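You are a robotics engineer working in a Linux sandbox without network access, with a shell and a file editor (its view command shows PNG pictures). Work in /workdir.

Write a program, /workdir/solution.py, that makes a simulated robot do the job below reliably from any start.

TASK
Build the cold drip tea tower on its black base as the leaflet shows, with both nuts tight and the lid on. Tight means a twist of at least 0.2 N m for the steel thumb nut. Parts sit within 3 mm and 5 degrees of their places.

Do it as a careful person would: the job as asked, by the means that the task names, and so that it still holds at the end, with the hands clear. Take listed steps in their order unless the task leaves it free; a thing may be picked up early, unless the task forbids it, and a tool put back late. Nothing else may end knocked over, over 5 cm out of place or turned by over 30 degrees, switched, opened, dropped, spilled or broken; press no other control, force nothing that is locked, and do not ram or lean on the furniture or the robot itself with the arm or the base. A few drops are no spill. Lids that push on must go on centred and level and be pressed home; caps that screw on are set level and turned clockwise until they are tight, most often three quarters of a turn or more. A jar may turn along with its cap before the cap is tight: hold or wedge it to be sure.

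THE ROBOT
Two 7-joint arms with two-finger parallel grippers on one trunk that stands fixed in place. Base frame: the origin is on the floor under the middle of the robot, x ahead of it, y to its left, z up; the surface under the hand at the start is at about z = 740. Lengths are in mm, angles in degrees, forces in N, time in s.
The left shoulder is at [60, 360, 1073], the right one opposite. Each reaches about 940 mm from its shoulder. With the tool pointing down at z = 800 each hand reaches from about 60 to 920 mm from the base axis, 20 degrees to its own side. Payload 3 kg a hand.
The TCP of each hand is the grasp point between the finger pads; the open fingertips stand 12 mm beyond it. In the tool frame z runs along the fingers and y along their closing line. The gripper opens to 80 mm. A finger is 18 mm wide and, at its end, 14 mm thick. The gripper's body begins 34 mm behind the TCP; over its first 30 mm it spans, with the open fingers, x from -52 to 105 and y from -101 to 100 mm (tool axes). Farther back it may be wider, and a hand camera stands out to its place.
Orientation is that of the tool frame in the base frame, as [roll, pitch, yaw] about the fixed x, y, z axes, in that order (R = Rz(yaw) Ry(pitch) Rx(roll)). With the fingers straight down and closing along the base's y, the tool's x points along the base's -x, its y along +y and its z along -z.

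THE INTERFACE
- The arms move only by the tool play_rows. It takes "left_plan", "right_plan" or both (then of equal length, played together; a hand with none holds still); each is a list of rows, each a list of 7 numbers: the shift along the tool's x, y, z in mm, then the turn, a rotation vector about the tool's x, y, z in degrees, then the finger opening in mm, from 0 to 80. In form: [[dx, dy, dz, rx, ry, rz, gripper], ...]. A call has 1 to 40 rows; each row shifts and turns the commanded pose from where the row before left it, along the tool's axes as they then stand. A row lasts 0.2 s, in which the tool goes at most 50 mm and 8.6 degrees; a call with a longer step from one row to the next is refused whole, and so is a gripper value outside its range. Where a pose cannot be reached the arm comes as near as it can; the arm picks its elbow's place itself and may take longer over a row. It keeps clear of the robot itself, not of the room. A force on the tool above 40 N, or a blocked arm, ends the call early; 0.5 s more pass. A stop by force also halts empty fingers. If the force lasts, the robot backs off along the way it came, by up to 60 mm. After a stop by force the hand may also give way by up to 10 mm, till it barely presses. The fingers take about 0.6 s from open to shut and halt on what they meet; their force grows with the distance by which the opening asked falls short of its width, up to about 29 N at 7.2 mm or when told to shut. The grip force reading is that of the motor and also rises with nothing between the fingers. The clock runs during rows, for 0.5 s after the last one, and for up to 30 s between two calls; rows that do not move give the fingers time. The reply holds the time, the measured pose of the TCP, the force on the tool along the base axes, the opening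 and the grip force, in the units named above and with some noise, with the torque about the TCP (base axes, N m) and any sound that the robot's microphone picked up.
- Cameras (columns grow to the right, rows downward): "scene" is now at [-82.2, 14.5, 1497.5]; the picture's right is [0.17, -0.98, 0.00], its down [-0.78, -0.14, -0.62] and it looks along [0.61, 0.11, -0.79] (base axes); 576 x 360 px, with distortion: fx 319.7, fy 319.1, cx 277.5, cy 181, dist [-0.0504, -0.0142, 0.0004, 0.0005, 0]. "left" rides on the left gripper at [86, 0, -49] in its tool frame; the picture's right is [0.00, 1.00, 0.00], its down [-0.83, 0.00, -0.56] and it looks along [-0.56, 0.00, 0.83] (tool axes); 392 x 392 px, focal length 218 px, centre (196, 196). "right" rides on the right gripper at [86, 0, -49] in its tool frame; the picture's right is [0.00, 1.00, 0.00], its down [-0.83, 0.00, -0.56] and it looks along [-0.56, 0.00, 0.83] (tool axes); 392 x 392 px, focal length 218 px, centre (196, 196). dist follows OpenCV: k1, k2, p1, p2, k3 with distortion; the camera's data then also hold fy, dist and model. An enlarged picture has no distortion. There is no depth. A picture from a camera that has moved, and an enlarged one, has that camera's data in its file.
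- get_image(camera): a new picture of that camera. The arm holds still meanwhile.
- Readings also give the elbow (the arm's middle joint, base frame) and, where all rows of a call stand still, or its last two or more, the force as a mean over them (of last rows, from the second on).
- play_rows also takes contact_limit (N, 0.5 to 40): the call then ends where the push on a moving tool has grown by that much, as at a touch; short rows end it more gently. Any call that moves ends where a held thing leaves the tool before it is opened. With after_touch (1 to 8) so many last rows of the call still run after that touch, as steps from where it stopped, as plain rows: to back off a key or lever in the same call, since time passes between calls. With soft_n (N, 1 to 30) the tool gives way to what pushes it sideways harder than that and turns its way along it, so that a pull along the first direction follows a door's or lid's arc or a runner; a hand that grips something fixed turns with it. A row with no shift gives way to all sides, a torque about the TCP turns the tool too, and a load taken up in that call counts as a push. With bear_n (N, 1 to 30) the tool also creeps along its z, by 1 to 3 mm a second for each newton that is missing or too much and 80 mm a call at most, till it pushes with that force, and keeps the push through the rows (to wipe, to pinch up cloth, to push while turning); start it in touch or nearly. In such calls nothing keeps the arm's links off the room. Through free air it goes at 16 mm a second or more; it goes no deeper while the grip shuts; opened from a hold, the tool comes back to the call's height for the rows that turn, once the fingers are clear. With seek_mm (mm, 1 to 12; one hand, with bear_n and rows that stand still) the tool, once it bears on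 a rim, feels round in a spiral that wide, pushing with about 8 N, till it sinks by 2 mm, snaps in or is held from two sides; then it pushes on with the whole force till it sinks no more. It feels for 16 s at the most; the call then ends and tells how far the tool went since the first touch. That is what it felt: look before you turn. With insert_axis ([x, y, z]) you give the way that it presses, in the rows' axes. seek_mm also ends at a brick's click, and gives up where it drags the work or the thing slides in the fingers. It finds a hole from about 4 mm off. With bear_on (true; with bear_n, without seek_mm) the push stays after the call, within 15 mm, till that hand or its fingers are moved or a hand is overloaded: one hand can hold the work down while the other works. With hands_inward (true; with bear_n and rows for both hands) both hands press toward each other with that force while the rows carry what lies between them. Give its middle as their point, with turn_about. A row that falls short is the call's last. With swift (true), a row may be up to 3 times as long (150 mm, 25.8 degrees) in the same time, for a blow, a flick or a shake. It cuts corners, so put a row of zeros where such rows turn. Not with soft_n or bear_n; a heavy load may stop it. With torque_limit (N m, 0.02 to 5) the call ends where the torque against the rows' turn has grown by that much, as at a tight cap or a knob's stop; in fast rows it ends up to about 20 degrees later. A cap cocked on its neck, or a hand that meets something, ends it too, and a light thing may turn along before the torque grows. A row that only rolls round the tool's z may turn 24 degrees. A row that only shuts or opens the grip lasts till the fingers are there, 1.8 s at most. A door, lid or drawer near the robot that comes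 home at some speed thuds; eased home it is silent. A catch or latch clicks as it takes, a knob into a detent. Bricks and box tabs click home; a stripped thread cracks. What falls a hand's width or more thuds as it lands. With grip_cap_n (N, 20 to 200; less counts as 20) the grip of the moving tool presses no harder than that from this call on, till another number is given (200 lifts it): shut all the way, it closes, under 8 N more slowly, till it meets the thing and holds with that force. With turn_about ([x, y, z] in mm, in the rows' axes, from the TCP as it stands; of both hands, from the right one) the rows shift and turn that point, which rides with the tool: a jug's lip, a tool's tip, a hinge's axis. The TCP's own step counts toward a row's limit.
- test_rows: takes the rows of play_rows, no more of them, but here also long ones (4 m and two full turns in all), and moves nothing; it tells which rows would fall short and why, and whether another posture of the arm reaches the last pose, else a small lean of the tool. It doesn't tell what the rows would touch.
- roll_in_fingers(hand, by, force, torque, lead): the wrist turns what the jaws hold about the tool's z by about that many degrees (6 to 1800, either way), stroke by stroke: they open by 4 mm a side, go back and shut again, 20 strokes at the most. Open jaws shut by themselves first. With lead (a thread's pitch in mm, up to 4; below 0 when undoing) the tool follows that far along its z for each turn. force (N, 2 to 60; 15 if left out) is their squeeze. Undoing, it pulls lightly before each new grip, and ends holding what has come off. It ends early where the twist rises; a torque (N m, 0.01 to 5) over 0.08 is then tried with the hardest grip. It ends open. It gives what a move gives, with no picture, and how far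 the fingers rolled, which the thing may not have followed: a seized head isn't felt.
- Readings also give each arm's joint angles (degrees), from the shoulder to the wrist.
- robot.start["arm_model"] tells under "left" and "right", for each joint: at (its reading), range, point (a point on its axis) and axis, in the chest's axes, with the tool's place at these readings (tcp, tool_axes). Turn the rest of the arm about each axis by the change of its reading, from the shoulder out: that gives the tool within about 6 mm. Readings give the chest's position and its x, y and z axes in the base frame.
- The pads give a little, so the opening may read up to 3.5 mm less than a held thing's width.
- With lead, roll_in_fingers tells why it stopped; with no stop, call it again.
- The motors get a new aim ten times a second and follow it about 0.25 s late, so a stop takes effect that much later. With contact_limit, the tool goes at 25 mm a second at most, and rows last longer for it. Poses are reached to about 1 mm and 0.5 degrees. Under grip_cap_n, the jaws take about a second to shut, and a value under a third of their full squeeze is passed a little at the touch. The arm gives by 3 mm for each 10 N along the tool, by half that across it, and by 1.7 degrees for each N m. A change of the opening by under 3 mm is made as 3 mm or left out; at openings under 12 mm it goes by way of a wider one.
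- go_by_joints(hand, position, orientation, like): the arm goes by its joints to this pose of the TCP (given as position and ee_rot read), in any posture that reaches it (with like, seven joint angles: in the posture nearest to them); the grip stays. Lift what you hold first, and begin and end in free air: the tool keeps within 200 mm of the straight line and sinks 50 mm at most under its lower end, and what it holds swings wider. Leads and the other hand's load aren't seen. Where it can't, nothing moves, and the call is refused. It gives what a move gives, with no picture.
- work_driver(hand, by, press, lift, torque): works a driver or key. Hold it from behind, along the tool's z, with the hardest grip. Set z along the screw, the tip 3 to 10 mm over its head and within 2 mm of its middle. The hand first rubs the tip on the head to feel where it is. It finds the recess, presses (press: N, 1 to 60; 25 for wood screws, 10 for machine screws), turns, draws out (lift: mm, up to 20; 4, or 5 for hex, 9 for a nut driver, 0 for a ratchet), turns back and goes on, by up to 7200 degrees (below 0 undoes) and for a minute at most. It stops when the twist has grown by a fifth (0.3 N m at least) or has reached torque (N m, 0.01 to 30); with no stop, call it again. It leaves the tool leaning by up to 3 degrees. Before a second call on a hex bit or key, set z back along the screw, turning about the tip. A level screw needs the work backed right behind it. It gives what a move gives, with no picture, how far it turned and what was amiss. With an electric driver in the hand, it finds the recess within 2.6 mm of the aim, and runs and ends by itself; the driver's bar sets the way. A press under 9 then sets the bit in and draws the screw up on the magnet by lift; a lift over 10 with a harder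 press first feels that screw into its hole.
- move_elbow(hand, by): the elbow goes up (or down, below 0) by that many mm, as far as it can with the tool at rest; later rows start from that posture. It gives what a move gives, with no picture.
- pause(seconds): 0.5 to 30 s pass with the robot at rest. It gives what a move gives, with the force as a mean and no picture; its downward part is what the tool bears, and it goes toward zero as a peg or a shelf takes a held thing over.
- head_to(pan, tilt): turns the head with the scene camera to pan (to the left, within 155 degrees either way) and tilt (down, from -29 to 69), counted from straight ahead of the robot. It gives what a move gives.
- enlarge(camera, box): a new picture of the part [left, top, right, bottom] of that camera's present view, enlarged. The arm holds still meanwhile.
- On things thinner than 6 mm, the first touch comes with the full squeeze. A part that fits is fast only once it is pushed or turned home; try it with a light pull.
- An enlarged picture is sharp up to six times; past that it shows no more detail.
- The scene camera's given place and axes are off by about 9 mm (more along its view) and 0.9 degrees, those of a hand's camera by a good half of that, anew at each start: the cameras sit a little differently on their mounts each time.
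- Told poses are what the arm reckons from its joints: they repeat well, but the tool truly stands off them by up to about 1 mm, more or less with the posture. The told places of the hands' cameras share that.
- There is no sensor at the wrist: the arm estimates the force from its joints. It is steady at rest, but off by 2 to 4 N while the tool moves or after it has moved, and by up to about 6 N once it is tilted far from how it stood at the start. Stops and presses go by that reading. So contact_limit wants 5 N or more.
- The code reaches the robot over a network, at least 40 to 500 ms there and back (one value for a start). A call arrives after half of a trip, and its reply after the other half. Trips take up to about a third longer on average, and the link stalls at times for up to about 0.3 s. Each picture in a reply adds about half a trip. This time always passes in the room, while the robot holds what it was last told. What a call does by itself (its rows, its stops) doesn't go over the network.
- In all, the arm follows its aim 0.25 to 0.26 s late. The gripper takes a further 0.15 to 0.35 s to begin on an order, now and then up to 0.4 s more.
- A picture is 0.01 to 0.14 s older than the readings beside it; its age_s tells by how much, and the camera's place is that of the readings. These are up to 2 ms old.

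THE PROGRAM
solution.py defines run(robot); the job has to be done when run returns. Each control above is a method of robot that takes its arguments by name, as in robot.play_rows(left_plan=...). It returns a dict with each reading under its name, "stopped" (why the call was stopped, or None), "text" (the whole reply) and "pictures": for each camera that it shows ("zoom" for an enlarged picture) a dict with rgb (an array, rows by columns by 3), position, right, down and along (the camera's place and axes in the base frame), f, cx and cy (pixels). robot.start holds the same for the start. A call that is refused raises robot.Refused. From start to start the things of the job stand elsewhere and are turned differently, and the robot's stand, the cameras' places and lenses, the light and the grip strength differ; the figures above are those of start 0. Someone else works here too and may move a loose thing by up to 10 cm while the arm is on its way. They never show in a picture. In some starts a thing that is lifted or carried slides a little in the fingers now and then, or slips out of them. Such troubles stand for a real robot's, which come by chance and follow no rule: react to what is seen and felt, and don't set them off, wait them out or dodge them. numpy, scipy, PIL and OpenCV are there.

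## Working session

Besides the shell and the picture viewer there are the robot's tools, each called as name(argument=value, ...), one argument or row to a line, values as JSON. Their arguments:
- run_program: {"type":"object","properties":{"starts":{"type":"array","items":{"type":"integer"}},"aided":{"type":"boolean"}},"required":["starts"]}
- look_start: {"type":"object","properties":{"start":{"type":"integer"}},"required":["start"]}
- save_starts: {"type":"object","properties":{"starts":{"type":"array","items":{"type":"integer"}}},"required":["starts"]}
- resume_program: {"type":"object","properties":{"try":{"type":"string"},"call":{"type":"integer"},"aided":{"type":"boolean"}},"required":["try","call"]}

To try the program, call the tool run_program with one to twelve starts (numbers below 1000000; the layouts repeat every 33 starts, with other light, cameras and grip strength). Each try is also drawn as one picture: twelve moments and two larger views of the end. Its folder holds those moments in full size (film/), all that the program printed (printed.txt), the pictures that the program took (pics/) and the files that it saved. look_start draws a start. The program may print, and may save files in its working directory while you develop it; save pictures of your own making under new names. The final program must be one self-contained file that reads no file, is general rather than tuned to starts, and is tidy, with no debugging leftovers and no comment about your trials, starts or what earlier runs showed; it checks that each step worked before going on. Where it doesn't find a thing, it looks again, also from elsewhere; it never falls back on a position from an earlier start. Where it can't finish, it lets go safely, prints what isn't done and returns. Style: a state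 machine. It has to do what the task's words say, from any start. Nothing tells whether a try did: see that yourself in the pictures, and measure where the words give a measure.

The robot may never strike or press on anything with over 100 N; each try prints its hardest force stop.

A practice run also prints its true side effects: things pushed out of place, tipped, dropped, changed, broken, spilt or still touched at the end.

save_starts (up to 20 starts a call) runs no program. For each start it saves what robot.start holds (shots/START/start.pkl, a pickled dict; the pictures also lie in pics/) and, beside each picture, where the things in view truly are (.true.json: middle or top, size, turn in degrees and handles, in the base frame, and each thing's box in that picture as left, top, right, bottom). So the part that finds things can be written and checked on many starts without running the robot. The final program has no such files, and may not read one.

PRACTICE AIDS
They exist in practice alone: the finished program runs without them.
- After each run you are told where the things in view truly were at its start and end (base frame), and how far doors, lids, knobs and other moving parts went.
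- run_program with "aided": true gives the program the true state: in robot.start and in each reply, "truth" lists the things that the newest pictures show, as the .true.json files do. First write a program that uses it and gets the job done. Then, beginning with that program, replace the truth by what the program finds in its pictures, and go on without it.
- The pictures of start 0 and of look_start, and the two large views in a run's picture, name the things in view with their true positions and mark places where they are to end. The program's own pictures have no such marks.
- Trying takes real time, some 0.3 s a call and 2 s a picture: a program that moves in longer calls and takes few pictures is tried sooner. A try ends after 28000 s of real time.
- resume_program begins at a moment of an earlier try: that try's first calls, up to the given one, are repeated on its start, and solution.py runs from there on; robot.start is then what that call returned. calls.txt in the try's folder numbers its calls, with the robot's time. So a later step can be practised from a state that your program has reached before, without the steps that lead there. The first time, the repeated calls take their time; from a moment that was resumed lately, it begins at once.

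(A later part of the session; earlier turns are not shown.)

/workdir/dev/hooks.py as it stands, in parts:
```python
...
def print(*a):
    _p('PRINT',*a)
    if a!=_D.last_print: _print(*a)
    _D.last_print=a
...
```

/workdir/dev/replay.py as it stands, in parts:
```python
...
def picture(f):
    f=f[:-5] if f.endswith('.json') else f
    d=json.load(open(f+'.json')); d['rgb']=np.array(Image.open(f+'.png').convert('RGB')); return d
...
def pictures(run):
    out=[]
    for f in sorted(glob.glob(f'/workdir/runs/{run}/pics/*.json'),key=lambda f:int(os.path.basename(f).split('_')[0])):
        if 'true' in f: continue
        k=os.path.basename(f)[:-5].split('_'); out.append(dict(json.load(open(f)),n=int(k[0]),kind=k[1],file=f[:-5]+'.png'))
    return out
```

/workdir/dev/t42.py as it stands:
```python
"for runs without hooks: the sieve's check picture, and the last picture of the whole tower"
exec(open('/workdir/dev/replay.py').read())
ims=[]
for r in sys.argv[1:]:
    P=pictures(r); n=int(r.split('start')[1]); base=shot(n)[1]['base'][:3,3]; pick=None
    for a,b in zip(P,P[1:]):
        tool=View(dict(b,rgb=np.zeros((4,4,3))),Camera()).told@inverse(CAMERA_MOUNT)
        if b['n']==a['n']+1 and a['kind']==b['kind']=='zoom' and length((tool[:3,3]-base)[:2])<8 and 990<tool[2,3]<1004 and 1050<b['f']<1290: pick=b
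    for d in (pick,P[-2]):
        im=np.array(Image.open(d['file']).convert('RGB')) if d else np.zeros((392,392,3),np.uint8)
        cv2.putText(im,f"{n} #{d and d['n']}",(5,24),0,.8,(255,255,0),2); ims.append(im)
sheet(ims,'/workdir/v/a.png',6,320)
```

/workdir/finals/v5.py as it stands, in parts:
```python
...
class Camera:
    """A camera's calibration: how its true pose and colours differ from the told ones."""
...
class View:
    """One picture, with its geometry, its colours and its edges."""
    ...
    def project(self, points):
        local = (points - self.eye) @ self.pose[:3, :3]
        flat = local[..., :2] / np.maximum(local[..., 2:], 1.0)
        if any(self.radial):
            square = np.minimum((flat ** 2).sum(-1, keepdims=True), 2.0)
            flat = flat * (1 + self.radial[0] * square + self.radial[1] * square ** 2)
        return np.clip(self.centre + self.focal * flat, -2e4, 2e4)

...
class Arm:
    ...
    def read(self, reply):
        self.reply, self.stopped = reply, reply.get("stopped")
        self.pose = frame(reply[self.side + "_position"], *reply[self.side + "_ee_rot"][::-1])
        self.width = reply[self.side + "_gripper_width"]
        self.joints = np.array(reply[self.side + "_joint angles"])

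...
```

run_program(
  starts=[164,165,166,167,168,169,170,171,172,173,174,175],
)

```text
start 164: the program ran to its end; ended at 1274 s after 443 calls; force stops 0; side effects: none; picture: runs/049_start164/film.png
truly, at the start (base frame, mm): tea tower base middle [560.0, 37.0, 852.0], turned 158.0 degrees; amber tea flask middle [719.0, 41.0, 773.0], turned -154.0 degrees; green leaf glass middle [655.0, 182.0, 778.0], turned 0.0 degrees; blue water glass middle [488.0, -114.0, 786.0], turned 53.0 degrees; dark lower shelf middle [803.0, -95.0, 747.0], turned 164.0 degrees; pale upper shelf middle [827.0, 119.0, 747.0], turned 80.0 degrees; leaf sieve middle [581.0, -112.0, 769.0], turned 129.0 degrees; wooden tower lid middle [441.0, 278.0, 756.0], turned -118.0 degrees; steel thumb nut middle [481.0, 193.0, 748.0], turned -34.0 degrees; steel thumb nut middle [382.0, 102.0, 748.0], turned -159.0 degrees; tea tower leaflet middle [731.0, 384.0, 873.0], turned 0.0 degrees
truly, at the end (base frame, mm): tea tower base middle [561.0, 36.0, 852.0], turned 157.0 degrees; amber tea flask middle [561.0, 37.0, 797.0], turned 104.0 degrees; green leaf glass middle [561.0, 36.0, 874.0], turned 157.0 degrees; blue water glass middle [561.0, 36.0, 974.0], turned -155.0 degrees; dark lower shelf middle [561.0, 37.0, 851.0], turned -23.0 degrees; pale upper shelf middle [561.0, 36.0, 943.0], turned -24.0 degrees; leaf sieve middle [561.0, 36.0, 892.0], turned -79.0 degrees; wooden tower lid middle [560.0, 35.0, 1028.0], turned 141.0 degrees; steel thumb nut middle [620.0, 11.0, 958.0], turned -36.0 degrees; steel thumb nut middle [502.0, 61.0, 958.0], turned -163.0 degrees
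The tower is built.

start 165: the program ran to its end; ended at 2515 s after 977 calls; force stops 0; side effects: none; picture: runs/049_start165/film.png
truly, at the start (base frame, mm): tea tower base middle [459.0, 181.0, 852.0], turned 8.0 degrees; amber tea flask middle [665.0, 319.0, 773.0], turned 128.0 degrees; green leaf glass middle [815.0, 232.0, 778.0], turned 8.0 degrees; blue water glass middle [275.0, 245.0, 786.0], turned -36.0 degrees; dark lower shelf middle [627.0, 156.0, 747.0], turned 96.0 degrees; pale upper shelf middle [800.0, -11.0, 747.0], turned -166.0 degrees; leaf sieve middle [295.0, 127.0, 769.0], turned -129.0 degrees; wooden tower lid middle [513.0, -10.0, 756.0], turned 109.0 degrees; steel thumb nut middle [717.0, 173.0, 748.0], turned -129.0 degrees; steel thumb nut middle [432.0, 52.0, 748.0], turned 73.0 degrees; tea tower leaflet middle [681.0, 490.0, 873.0], turned 3.0 degrees
truly, at the end (base frame, mm): tea tower base middle [458.0, 181.0, 852.0], turned 7.0 degrees; amber tea flask middle [458.0, 181.0, 797.0], turned -37.0 degrees; green leaf glass middle [458.0, 182.0, 874.0], turned 158.0 degrees; blue water glass middle [459.0, 181.0, 974.0], turned -36.0 degrees; dark lower shelf middle [458.0, 181.0, 851.0], turned 7.0 degrees; pale upper shelf middle [459.0, 181.0, 943.0], turned -173.0 degrees; wooden tower lid middle [459.0, 181.0, 1028.0], turned -95.0 degrees; steel thumb nut middle [395.0, 173.0, 958.0], turned 161.0 degrees
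lift, green glass: the part has left the fingers
lift, first nut: the part has left the fingers
lift, first nut: the part has left the fingers
carry, second nut: the part has left the fingers
lift, second nut: the part has left the fingers
lift, blue glass: the part has left the fingers
The tower is built.

start 166: the program ran to its end; ended at 1313 s after 551 calls; force stops 0; side effects: none; picture: runs/049_start166/film.png
truly, at the start (base frame, mm): tea tower base middle [550.0, 49.0, 852.0], turned -3.0 degrees; amber tea flask middle [794.0, 163.0, 773.0], turned -74.0 degrees; green leaf glass middle [926.0, 177.0, 778.0], turned -168.0 degrees; blue water glass middle [393.0, 46.0, 786.0], turned -19.0 degrees; dark lower shelf middle [693.0, 81.0, 747.0], turned 89.0 degrees; pale upper shelf middle [798.0, 1.0, 747.0], turned 102.0 degrees; leaf sieve middle [401.0, -183.0, 769.0], turned -70.0 degrees; wooden tower lid middle [461.0, 170.0, 756.0], turned 129.0 degrees; steel thumb nut middle [585.0, 180.0, 748.0], turned 160.0 degrees; steel thumb nut middle [721.0, -62.0, 748.0], turned -105.0 degrees; tea tower leaflet middle [756.0, 346.0, 873.0], turned 5.0 degrees
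truly, at the end (base frame, mm): tea tower base middle [550.0, 49.0, 852.0], turned -3.0 degrees; amber tea flask middle [550.0, 49.0, 797.0], turned -171.0 degrees; green leaf glass middle [551.0, 49.0, 874.0], turned 151.0 degrees; blue water glass middle [551.0, 49.0, 974.0], turned -52.0 degrees; dark lower shelf middle [550.0, 48.0, 851.0], turned 177.0 degrees; pale upper shelf middle [550.0, 49.0, 943.0], turned 176.0 degrees; wooden tower lid middle [551.0, 50.0, 1028.0], turned 119.0 degrees; steel thumb nut middle [486.0, 52.0, 958.0], turned -99.0 degrees; steel thumb nut middle [614.0, 46.0, 958.0], turned -66.0 degrees
The tower is built.

start 167: the program ran to its end; ended at 1551 s after 631 calls; force stops 0; side effects: none; picture: runs/049_start167/film.png
truly, at the start (base frame, mm): tea tower base middle [591.0, 14.0, 852.0], turned 93.0 degrees; amber tea flask middle [734.0, 10.0, 773.0], turned 170.0 degrees; green leaf glass middle [911.0, 116.0, 778.0], turned 148.0 degrees; blue water glass middle [419.0, 54.0, 786.0], turned 164.0 degrees; dark lower shelf middle [590.0, -198.0, 747.0], turned 167.0 degrees; pale upper shelf middle [788.0, -131.0, 747.0], turned -178.0 degrees; leaf sieve middle [374.0, 265.0, 769.0], turned 117.0 degrees; wooden tower lid middle [319.0, 84.0, 756.0], turned 0.0 degrees; steel thumb nut middle [455.0, 172.0, 748.0], turned -39.0 degrees; steel thumb nut middle [677.0, 153.0, 748.0], turned 88.0 degrees; tea tower leaflet middle [639.0, 354.0, 873.0], turned -1.0 degrees
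truly, at the end (base frame, mm): tea tower base middle [590.0, 14.0, 852.0], turned 92.0 degrees; amber tea flask middle [591.0, 14.0, 797.0], turned 101.0 degrees; green leaf glass middle [589.0, 13.0, 874.0], turned 96.0 degrees; blue water glass middle [591.0, 13.0, 974.0], turned -104.0 degrees; dark lower shelf middle [590.0, 13.0, 851.0], turned 92.0 degrees; pale upper shelf middle [591.0, 13.0, 943.0], turned -88.0 degrees; wooden tower lid middle [590.0, 13.0, 1028.0], turned 62.0 degrees; steel thumb nut middle [593.0, -50.0, 958.0], turned -45.0 degrees; steel thumb nut middle [587.0, 77.0, 958.0], turned -122.0 degrees
lift, second nut: the part has left the fingers
lift, second nut: the part has left the fingers
The tower is built.

start 168: the program ran to its end; ended at 1407 s after 535 calls; force stops 0; side effects: none; picture: runs/049_start168/film.png
truly, at the start (base frame, mm): tea tower base middle [481.0, -12.0, 852.0], turned 8.0 degrees; amber tea flask middle [864.0, -19.0, 773.0], turned -96.0 degrees; green leaf glass middle [839.0, 98.0, 778.0], turned 33.0 degrees; blue water glass middle [402.0, 191.0, 786.0], turned -50.0 degrees; dark lower shelf middle [708.0, -20.0, 747.0], turned 1.0 degrees; pale upper shelf middle [809.0, -270.0, 747.0], turned -2.0 degrees; leaf sieve middle [298.0, 209.0, 769.0], turned -111.0 degrees; wooden tower lid middle [571.0, -184.0, 756.0], turned -139.0 degrees; steel thumb nut middle [297.0, -215.0, 748.0], turned 45.0 degrees; steel thumb nut middle [665.0, 56.0, 748.0], turned -46.0 degrees; tea tower leaflet middle [701.0, 304.0, 873.0], turned 2.0 degrees
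truly, at the end (base frame, mm): tea tower base middle [481.0, -13.0, 852.0], turned 7.0 degrees; amber tea flask middle [481.0, -13.0, 797.0], turned -179.0 degrees; green leaf glass middle [481.0, -14.0, 874.0], turned 16.0 degrees; blue water glass middle [481.0, -13.0, 974.0], turned -42.0 degrees; dark lower shelf middle [480.0, -14.0, 851.0], turned -172.0 degrees; pale upper shelf middle [480.0, -13.0, 943.0], turned 8.0 degrees; leaf sieve middle [481.0, -14.0, 892.0], turned 0.0 degrees; wooden tower lid middle [481.0, -14.0, 1028.0], turned 72.0 degrees; steel thumb nut middle [417.0, -21.0, 958.0], turned 173.0 degrees; steel thumb nut middle [544.0, -5.0, 958.0], turned -172.0 degrees
lift, pale shelf: the part has left the fingers
The tower is built.

start 169: the program ran to its end; ended at 1224 s after 476 calls; force stops 0; side effects: none; picture: runs/049_start169/film.png
truly, at the start (base frame, mm): tea tower base middle [458.0, 155.0, 852.0], turned -25.0 degrees; amber tea flask middle [743.0, -60.0, 773.0], turned 29.0 degrees; green leaf glass middle [877.0, 99.0, 778.0], turned -127.0 degrees; blue water glass middle [300.0, -6.0, 786.0], turned 171.0 degrees; dark lower shelf middle [629.0, 129.0, 747.0], turned 88.0 degrees; pale upper shelf middle [774.0, 214.0, 747.0], turned -171.0 degrees; leaf sieve middle [656.0, -33.0, 769.0], turned 118.0 degrees; wooden tower lid middle [411.0, -71.0, 756.0], turned 28.0 degrees; steel thumb nut middle [761.0, 28.0, 748.0], turned 15.0 degrees; steel thumb nut middle [286.0, 96.0, 748.0], turned -10.0 degrees; tea tower leaflet middle [578.0, 416.0, 873.0], turned -2.0 degrees
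truly, at the end (base frame, mm): tea tower base middle [457.0, 157.0, 852.0], turned -24.0 degrees; amber tea flask middle [457.0, 157.0, 797.0], turned 23.0 degrees; green leaf glass middle [458.0, 157.0, 874.0], turned 41.0 degrees; blue water glass middle [457.0, 157.0, 974.0], turned -159.0 degrees; dark lower shelf middle [457.0, 157.0, 851.0], turned -24.0 degrees; pale upper shelf middle [458.0, 157.0, 943.0], turned 156.0 degrees; wooden tower lid middle [456.0, 157.0, 1028.0], turned 34.0 degrees; steel thumb nut middle [399.0, 183.0, 958.0], turned 74.0 degrees; steel thumb nut middle [516.0, 131.0, 958.0], turned 110.0 degrees
The tower is built.

start 170: the program ran to its end; ended at 1143 s after 512 calls; force stops 0; side effects: none; picture: runs/049_start170/film.png
truly, at the start (base frame, mm): tea tower base middle [526.0, 100.0, 852.0], turned 83.0 degrees; amber tea flask middle [917.0, -81.0, 773.0], turned 10.0 degrees; green leaf glass middle [832.0, 206.0, 778.0], turned 112.0 degrees; blue water glass middle [369.0, 104.0, 786.0], turned -3.0 degrees; dark lower shelf middle [669.0, 108.0, 747.0], turned -96.0 degrees; pale upper shelf middle [819.0, 67.0, 747.0], turned 113.0 degrees; leaf sieve middle [678.0, -105.0, 769.0], turned -65.0 degrees; wooden tower lid middle [576.0, -68.0, 756.0], turned 136.0 degrees; steel thumb nut middle [757.0, -71.0, 748.0], turned 50.0 degrees; steel thumb nut middle [497.0, -65.0, 748.0], turned -25.0 degrees; tea tower leaflet middle [658.0, 368.0, 873.0], turned -2.0 degrees
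truly, at the end (base frame, mm): tea tower base middle [526.0, 100.0, 852.0], turned 83.0 degrees; amber tea flask middle [527.0, 101.0, 797.0], turned 110.0 degrees; green leaf glass middle [527.0, 100.0, 874.0], turned -111.0 degrees; blue water glass middle [527.0, 100.0, 974.0], turned 80.0 degrees; dark lower shelf middle [527.0, 100.0, 851.0], turned -97.0 degrees; pale upper shelf middle [527.0, 100.0, 943.0], turned 83.0 degrees; wooden tower lid middle [527.0, 100.0, 1028.0], turned 98.0 degrees; steel thumb nut middle [535.0, 163.0, 958.0], turned -64.0 degrees; steel thumb nut middle [518.0, 36.0, 958.0], turned -124.0 degrees
lift, lid: the part has left the fingers
The tower is built.

start 171: the program ran to its end; ended at 1647 s after 684 calls; force stops 0; side effects: none; picture: runs/049_start171/film.png
truly, at the start (base frame, mm): tea tower base middle [447.0, 106.0, 852.0], turned -166.0 degrees; amber tea flask middle [877.0, 0.0, 773.0], turned -9.0 degrees; green leaf glass middle [883.0, 90.0, 778.0], turned -5.0 degrees; blue water glass middle [282.0, -21.0, 786.0], turned 29.0 degrees; dark lower shelf middle [630.0, 89.0, 747.0], turned -79.0 degrees; pale upper shelf middle [726.0, 31.0, 747.0], turned 86.0 degrees; leaf sieve middle [447.0, -109.0, 769.0], turned 80.0 degrees; wooden tower lid middle [421.0, -23.0, 756.0], turned -179.0 degrees; steel thumb nut middle [622.0, -35.0, 748.0], turned -110.0 degrees; steel thumb nut middle [494.0, -19.0, 748.0], turned -77.0 degrees; tea tower leaflet middle [563.0, 323.0, 873.0], turned 6.0 degrees
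truly, at the end (base frame, mm): tea tower base middle [446.0, 107.0, 852.0], turned -166.0 degrees; amber tea flask middle [446.0, 106.0, 797.0], turned -68.0 degrees; green leaf glass middle [446.0, 106.0, 874.0], turned -14.0 degrees; blue water glass middle [446.0, 106.0, 974.0], turned 19.0 degrees; dark lower shelf middle [446.0, 107.0, 851.0], turned 14.0 degrees; pale upper shelf middle [445.0, 106.0, 943.0], turned -167.0 degrees; leaf sieve middle [446.0, 106.0, 892.0], turned -43.0 degrees; wooden tower lid middle [446.0, 107.0, 1028.0], turned 62.0 degrees; steel thumb nut middle [508.0, 122.0, 958.0], turned -164.0 degrees; steel thumb nut middle [384.0, 91.0, 958.0], turned -76.0 degrees
lift, green glass: the part has left the fingers
carry, second nut: the part has left the fingers
The tower is built.

start 172: the program ran to its end; ended at 1102 s after 467 calls; force stops 0; side effects: none; picture: runs/049_start172/film.png
truly, at the start (base frame, mm): tea tower base middle [435.0, 241.0, 852.0], turned 10.0 degrees; amber tea flask middle [808.0, 59.0, 773.0], turned -155.0 degrees; green leaf glass middle [680.0, 320.0, 778.0], turned -28.0 degrees; blue water glass middle [269.0, 278.0, 786.0], turned -81.0 degrees; dark lower shelf middle [626.0, 105.0, 747.0], turned 97.0 degrees; pale upper shelf middle [842.0, 256.0, 747.0], turned 98.0 degrees; leaf sieve middle [419.0, 43.0, 769.0], turned -28.0 degrees; wooden tower lid middle [319.0, 86.0, 756.0], turned 117.0 degrees; steel thumb nut middle [723.0, 219.0, 748.0], turned -88.0 degrees; steel thumb nut middle [515.0, 127.0, 748.0], turned -96.0 degrees; tea tower leaflet middle [673.0, 495.0, 873.0], turned -5.0 degrees
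truly, at the end (base frame, mm): tea tower base middle [435.0, 241.0, 852.0], turned 11.0 degrees; amber tea flask middle [435.0, 241.0, 797.0], turned 16.0 degrees; green leaf glass middle [435.0, 241.0, 874.0], turned -11.0 degrees; blue water glass middle [436.0, 241.0, 974.0], turned -142.0 degrees; dark lower shelf middle [435.0, 242.0, 851.0], turned -169.0 degrees; pale upper shelf middle [436.0, 241.0, 943.0], turned 11.0 degrees; leaf sieve middle [435.0, 242.0, 892.0], turned 24.0 degrees; wooden tower lid middle [436.0, 241.0, 1028.0], turned 81.0 degrees; steel thumb nut middle [498.0, 254.0, 958.0], turned 146.0 degrees; steel thumb nut middle [372.0, 229.0, 958.0], turned -78.0 degrees
The tower is built.

start 173: the program ran to its end; ended at 1804 s after 796 calls; force stops 0; side effects: none; picture: runs/049_start173/film.png
truly, at the start (base frame, mm): tea tower base middle [522.0, 168.0, 852.0], turned -175.0 degrees; amber tea flask middle [764.0, 254.0, 773.0], turned 162.0 degrees; green leaf glass middle [725.0, -63.0, 778.0], turned 22.0 degrees; blue water glass middle [286.0, 133.0, 786.0], turned -10.0 degrees; dark lower shelf middle [413.0, -33.0, 747.0], turned -42.0 degrees; pale upper shelf middle [818.0, 59.0, 747.0], turned 0.0 degrees; leaf sieve middle [280.0, 298.0, 769.0], turned 56.0 degrees; wooden tower lid middle [405.0, 338.0, 756.0], turned -105.0 degrees; steel thumb nut middle [666.0, 254.0, 748.0], turned -82.0 degrees; steel thumb nut middle [579.0, 10.0, 748.0], turned 169.0 degrees; tea tower leaflet middle [691.0, 434.0, 873.0], turned -6.0 degrees
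truly, at the end (base frame, mm): tea tower base middle [522.0, 168.0, 852.0], turned -175.0 degrees; amber tea flask middle [523.0, 168.0, 797.0], turned -30.0 degrees; green leaf glass middle [522.0, 168.0, 874.0], turned 70.0 degrees; blue water glass middle [523.0, 166.0, 974.0], turned -5.0 degrees; dark lower shelf middle [522.0, 168.0, 851.0], turned 5.0 degrees; pale upper shelf middle [522.0, 167.0, 943.0], turned 5.0 degrees; wooden tower lid middle [523.0, 167.0, 1028.0], turned -135.0 degrees; steel thumb nut middle [586.0, 174.0, 958.0], turned 8.0 degrees; steel thumb nut middle [459.0, 162.0, 958.0], turned -145.0 degrees
lift, sieve: the part has left the fingers
set_down, sieve: the part has left the fingers
carry, pale shelf: the part has left the fingers
lift, second nut: the part has left the fingers
The tower is built.

start 174: the program ran to its end; ended at 1043 s after 429 calls; force stops 0; side effects: none; picture: runs/049_start174/film.png
truly, at the start (base frame, mm): tea tower base middle [437.0, -5.0, 852.0], turned 176.0 degrees; amber tea flask middle [825.0, 58.0, 773.0], turned 151.0 degrees; green leaf glass middle [522.0, 126.0, 778.0], turned 62.0 degrees; blue water glass middle [308.0, 133.0, 786.0], turned -161.0 degrees; dark lower shelf middle [630.0, -104.0, 747.0], turned 83.0 degrees; pale upper shelf middle [753.0, -108.0, 747.0], turned -84.0 degrees; leaf sieve middle [474.0, -161.0, 769.0], turned -104.0 degrees; wooden tower lid middle [265.0, 1.0, 756.0], turned -137.0 degrees; steel thumb nut middle [359.0, -213.0, 748.0], turned 52.0 degrees; steel thumb nut middle [318.0, -131.0, 748.0], turned -19.0 degrees; tea tower leaflet middle [669.0, 312.0, 873.0], turned -1.0 degrees
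truly, at the end (base frame, mm): tea tower base middle [437.0, -5.0, 852.0], turned 176.0 degrees; amber tea flask middle [437.0, -4.0, 797.0], turned 3.0 degrees; green leaf glass middle [437.0, -5.0, 874.0], turned 64.0 degrees; blue water glass middle [437.0, -5.0, 974.0], turned 130.0 degrees; dark lower shelf middle [438.0, -5.0, 851.0], turned -4.0 degrees; pale upper shelf middle [437.0, -5.0, 943.0], turned 176.0 degrees; leaf sieve middle [437.0, -5.0, 892.0], turned -109.0 degrees; wooden tower lid middle [437.0, -6.0, 1028.0], turned -46.0 degrees; steel thumb nut middle [373.0, 0.0, 958.0], turned -94.0 degrees; steel thumb nut middle [501.0, -9.0, 958.0], turned 148.0 degrees
The tower is built.

start 175: the program ran to its end; ended at 1061 s after 413 calls; force stops 0; side effects: none; picture: runs/049_start175/film.png
truly, at the start (base frame, mm): tea tower base middle [476.0, 140.0, 852.0], turned -133.0 degrees; amber tea flask middle [836.0, 108.0, 773.0], turned 158.0 degrees; green leaf glass middle [817.0, 277.0, 778.0], turned 28.0 degrees; blue water glass middle [522.0, -91.0, 786.0], turned -152.0 degrees; dark lower shelf middle [642.0, 85.0, 747.0], turned 97.0 degrees; pale upper shelf middle [740.0, 98.0, 747.0], turned 86.0 degrees; leaf sieve middle [435.0, 387.0, 769.0], turned 127.0 degrees; wooden tower lid middle [299.0, 137.0, 756.0], turned 15.0 degrees; steel thumb nut middle [389.0, -59.0, 748.0], turned 14.0 degrees; steel thumb nut middle [663.0, 215.0, 748.0], turned 36.0 degrees; tea tower leaflet middle [726.0, 436.0, 873.0], turned -2.0 degrees
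truly, at the end (base frame, mm): tea tower base middle [476.0, 140.0, 852.0], turned -133.0 degrees; amber tea flask middle [475.0, 139.0, 797.0], turned -101.0 degrees; green leaf glass middle [476.0, 139.0, 874.0], turned 142.0 degrees; blue water glass middle [476.0, 139.0, 974.0], turned -105.0 degrees; dark lower shelf middle [475.0, 139.0, 851.0], turned 47.0 degrees; pale upper shelf middle [476.0, 139.0, 943.0], turned -133.0 degrees; wooden tower lid middle [475.0, 139.0, 1028.0], turned 32.0 degrees; steel thumb nut middle [432.0, 93.0, 958.0], turned 164.0 degrees; steel thumb nut middle [519.0, 187.0, 958.0], turned 73.0 degrees
The tower is built.
```

```bash
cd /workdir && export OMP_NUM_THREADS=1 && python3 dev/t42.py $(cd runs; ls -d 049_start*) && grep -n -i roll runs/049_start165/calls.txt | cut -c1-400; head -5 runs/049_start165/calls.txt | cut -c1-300
```

```text
568:568 1221.1 s roll_in_fingers
569:569 1282.4 s roll_in_fingers
570:570 1349.1 s roll_in_fingers
571:571 1426.9 s roll_in_fingers
572:572 1492.2 s roll_in_fingers
813:813 2079.7 s roll_in_fingers
814:814 2141.0 s roll_in_fingers
815:815 2179.2 s roll_in_fingers
1 1.5 s play_rows
2 2.7 s play_rows
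3 4.5 s go_by_joints
4 6.2 s go_by_joints
5 7.2 s go_by_joints
```

View /workdir/v/a.png

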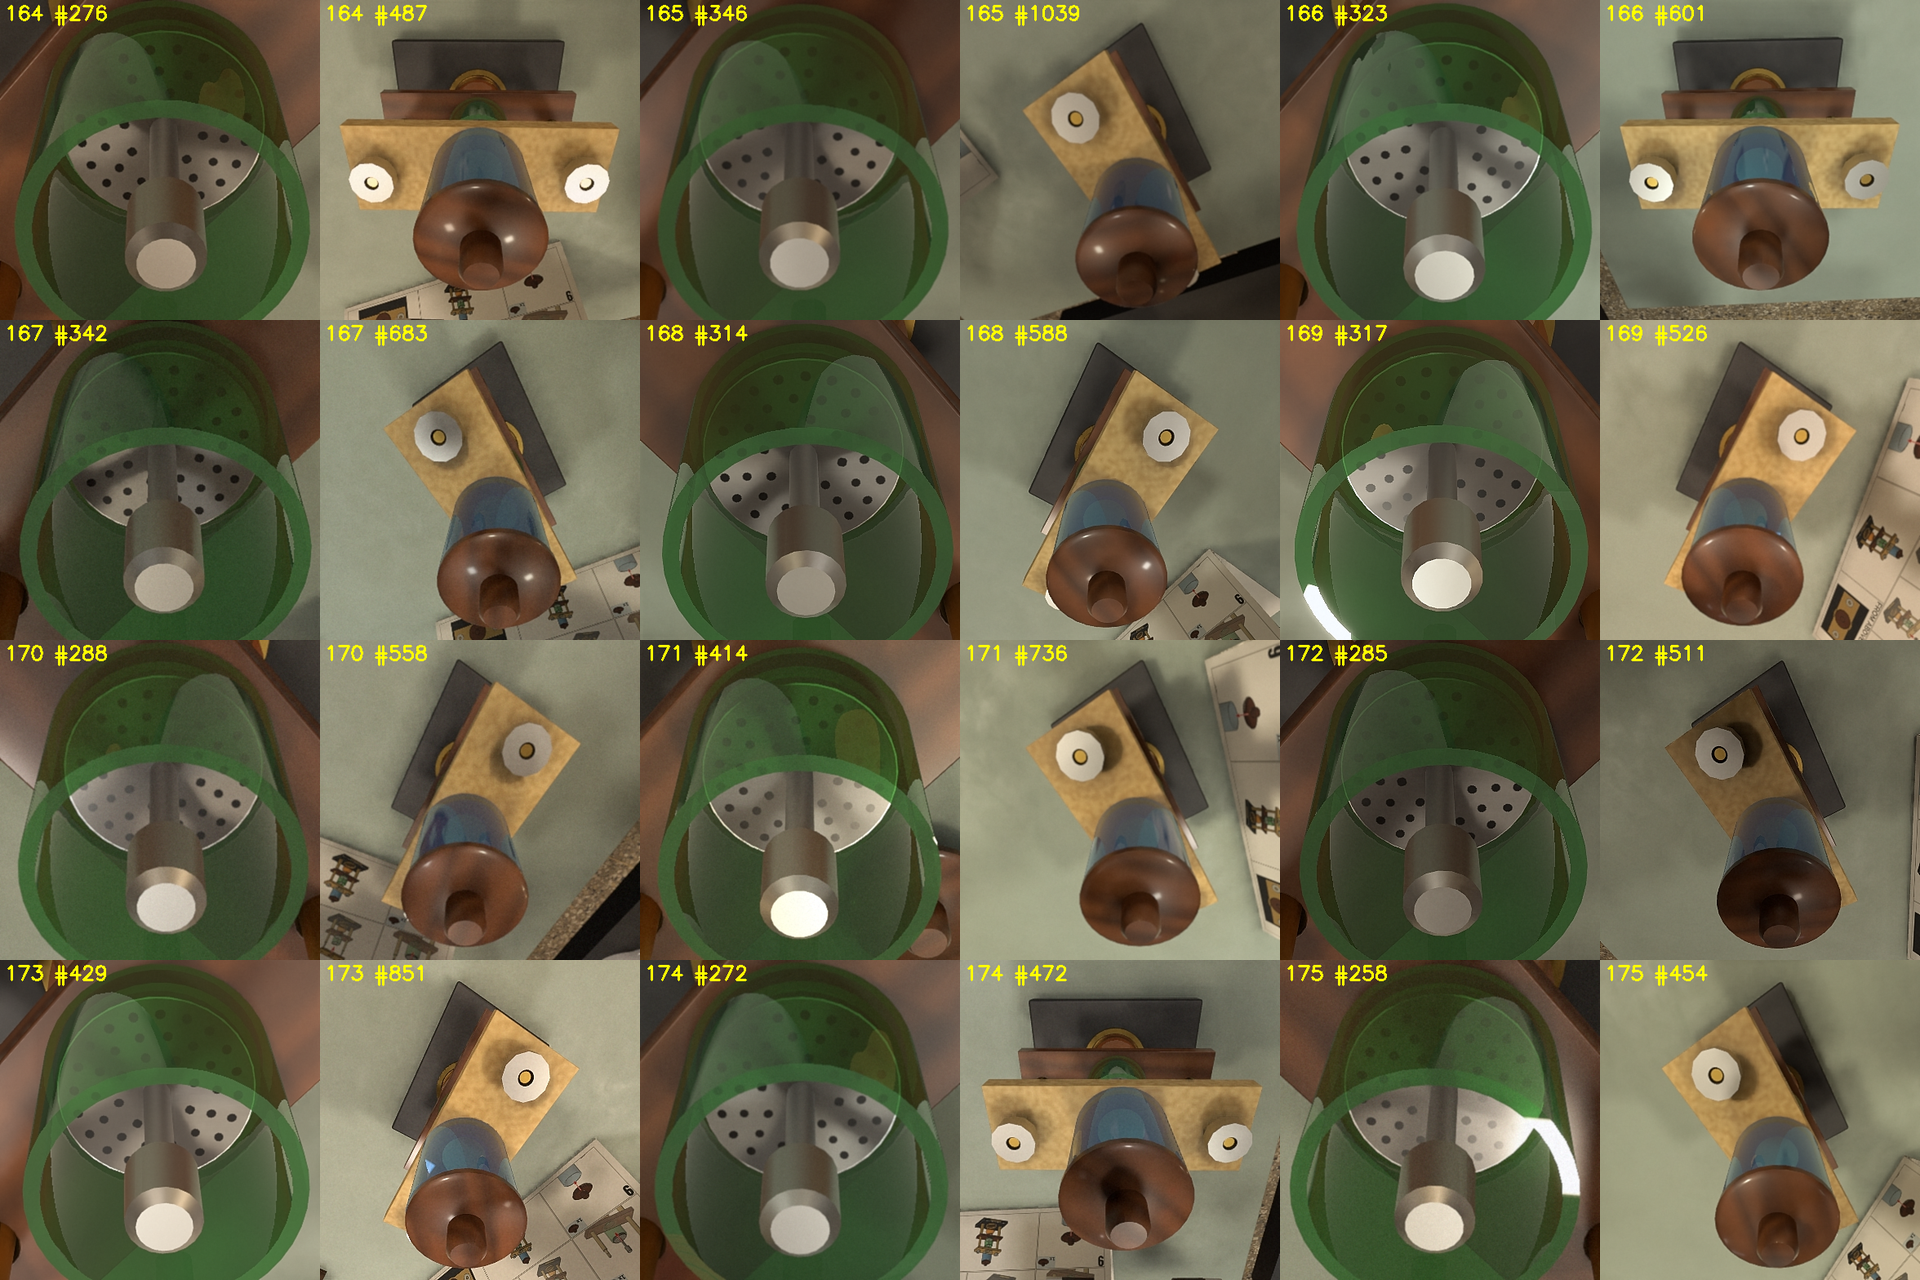

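```bash
cd /workdir && export OMP_NUM_THREADS=1 && cat > dev/t51.py <<'EOF'
exec(open('/workdir/dev/replay.py').read())
P=pictures('049_start165'); v=View(picture(P[-2]['file'][:-4]),Camera())
for p in ([395,173,966],[522,189,966]): print(p, v.project(np.array(p,float))/392*320)
EOF
python3 dev/t51.py; cmp solution.py finals/v5.py && echo same
```

```text
[395, 173, 966] [225.71 279.07]
[522, 189, 966] [119.32 117.23]
same
```

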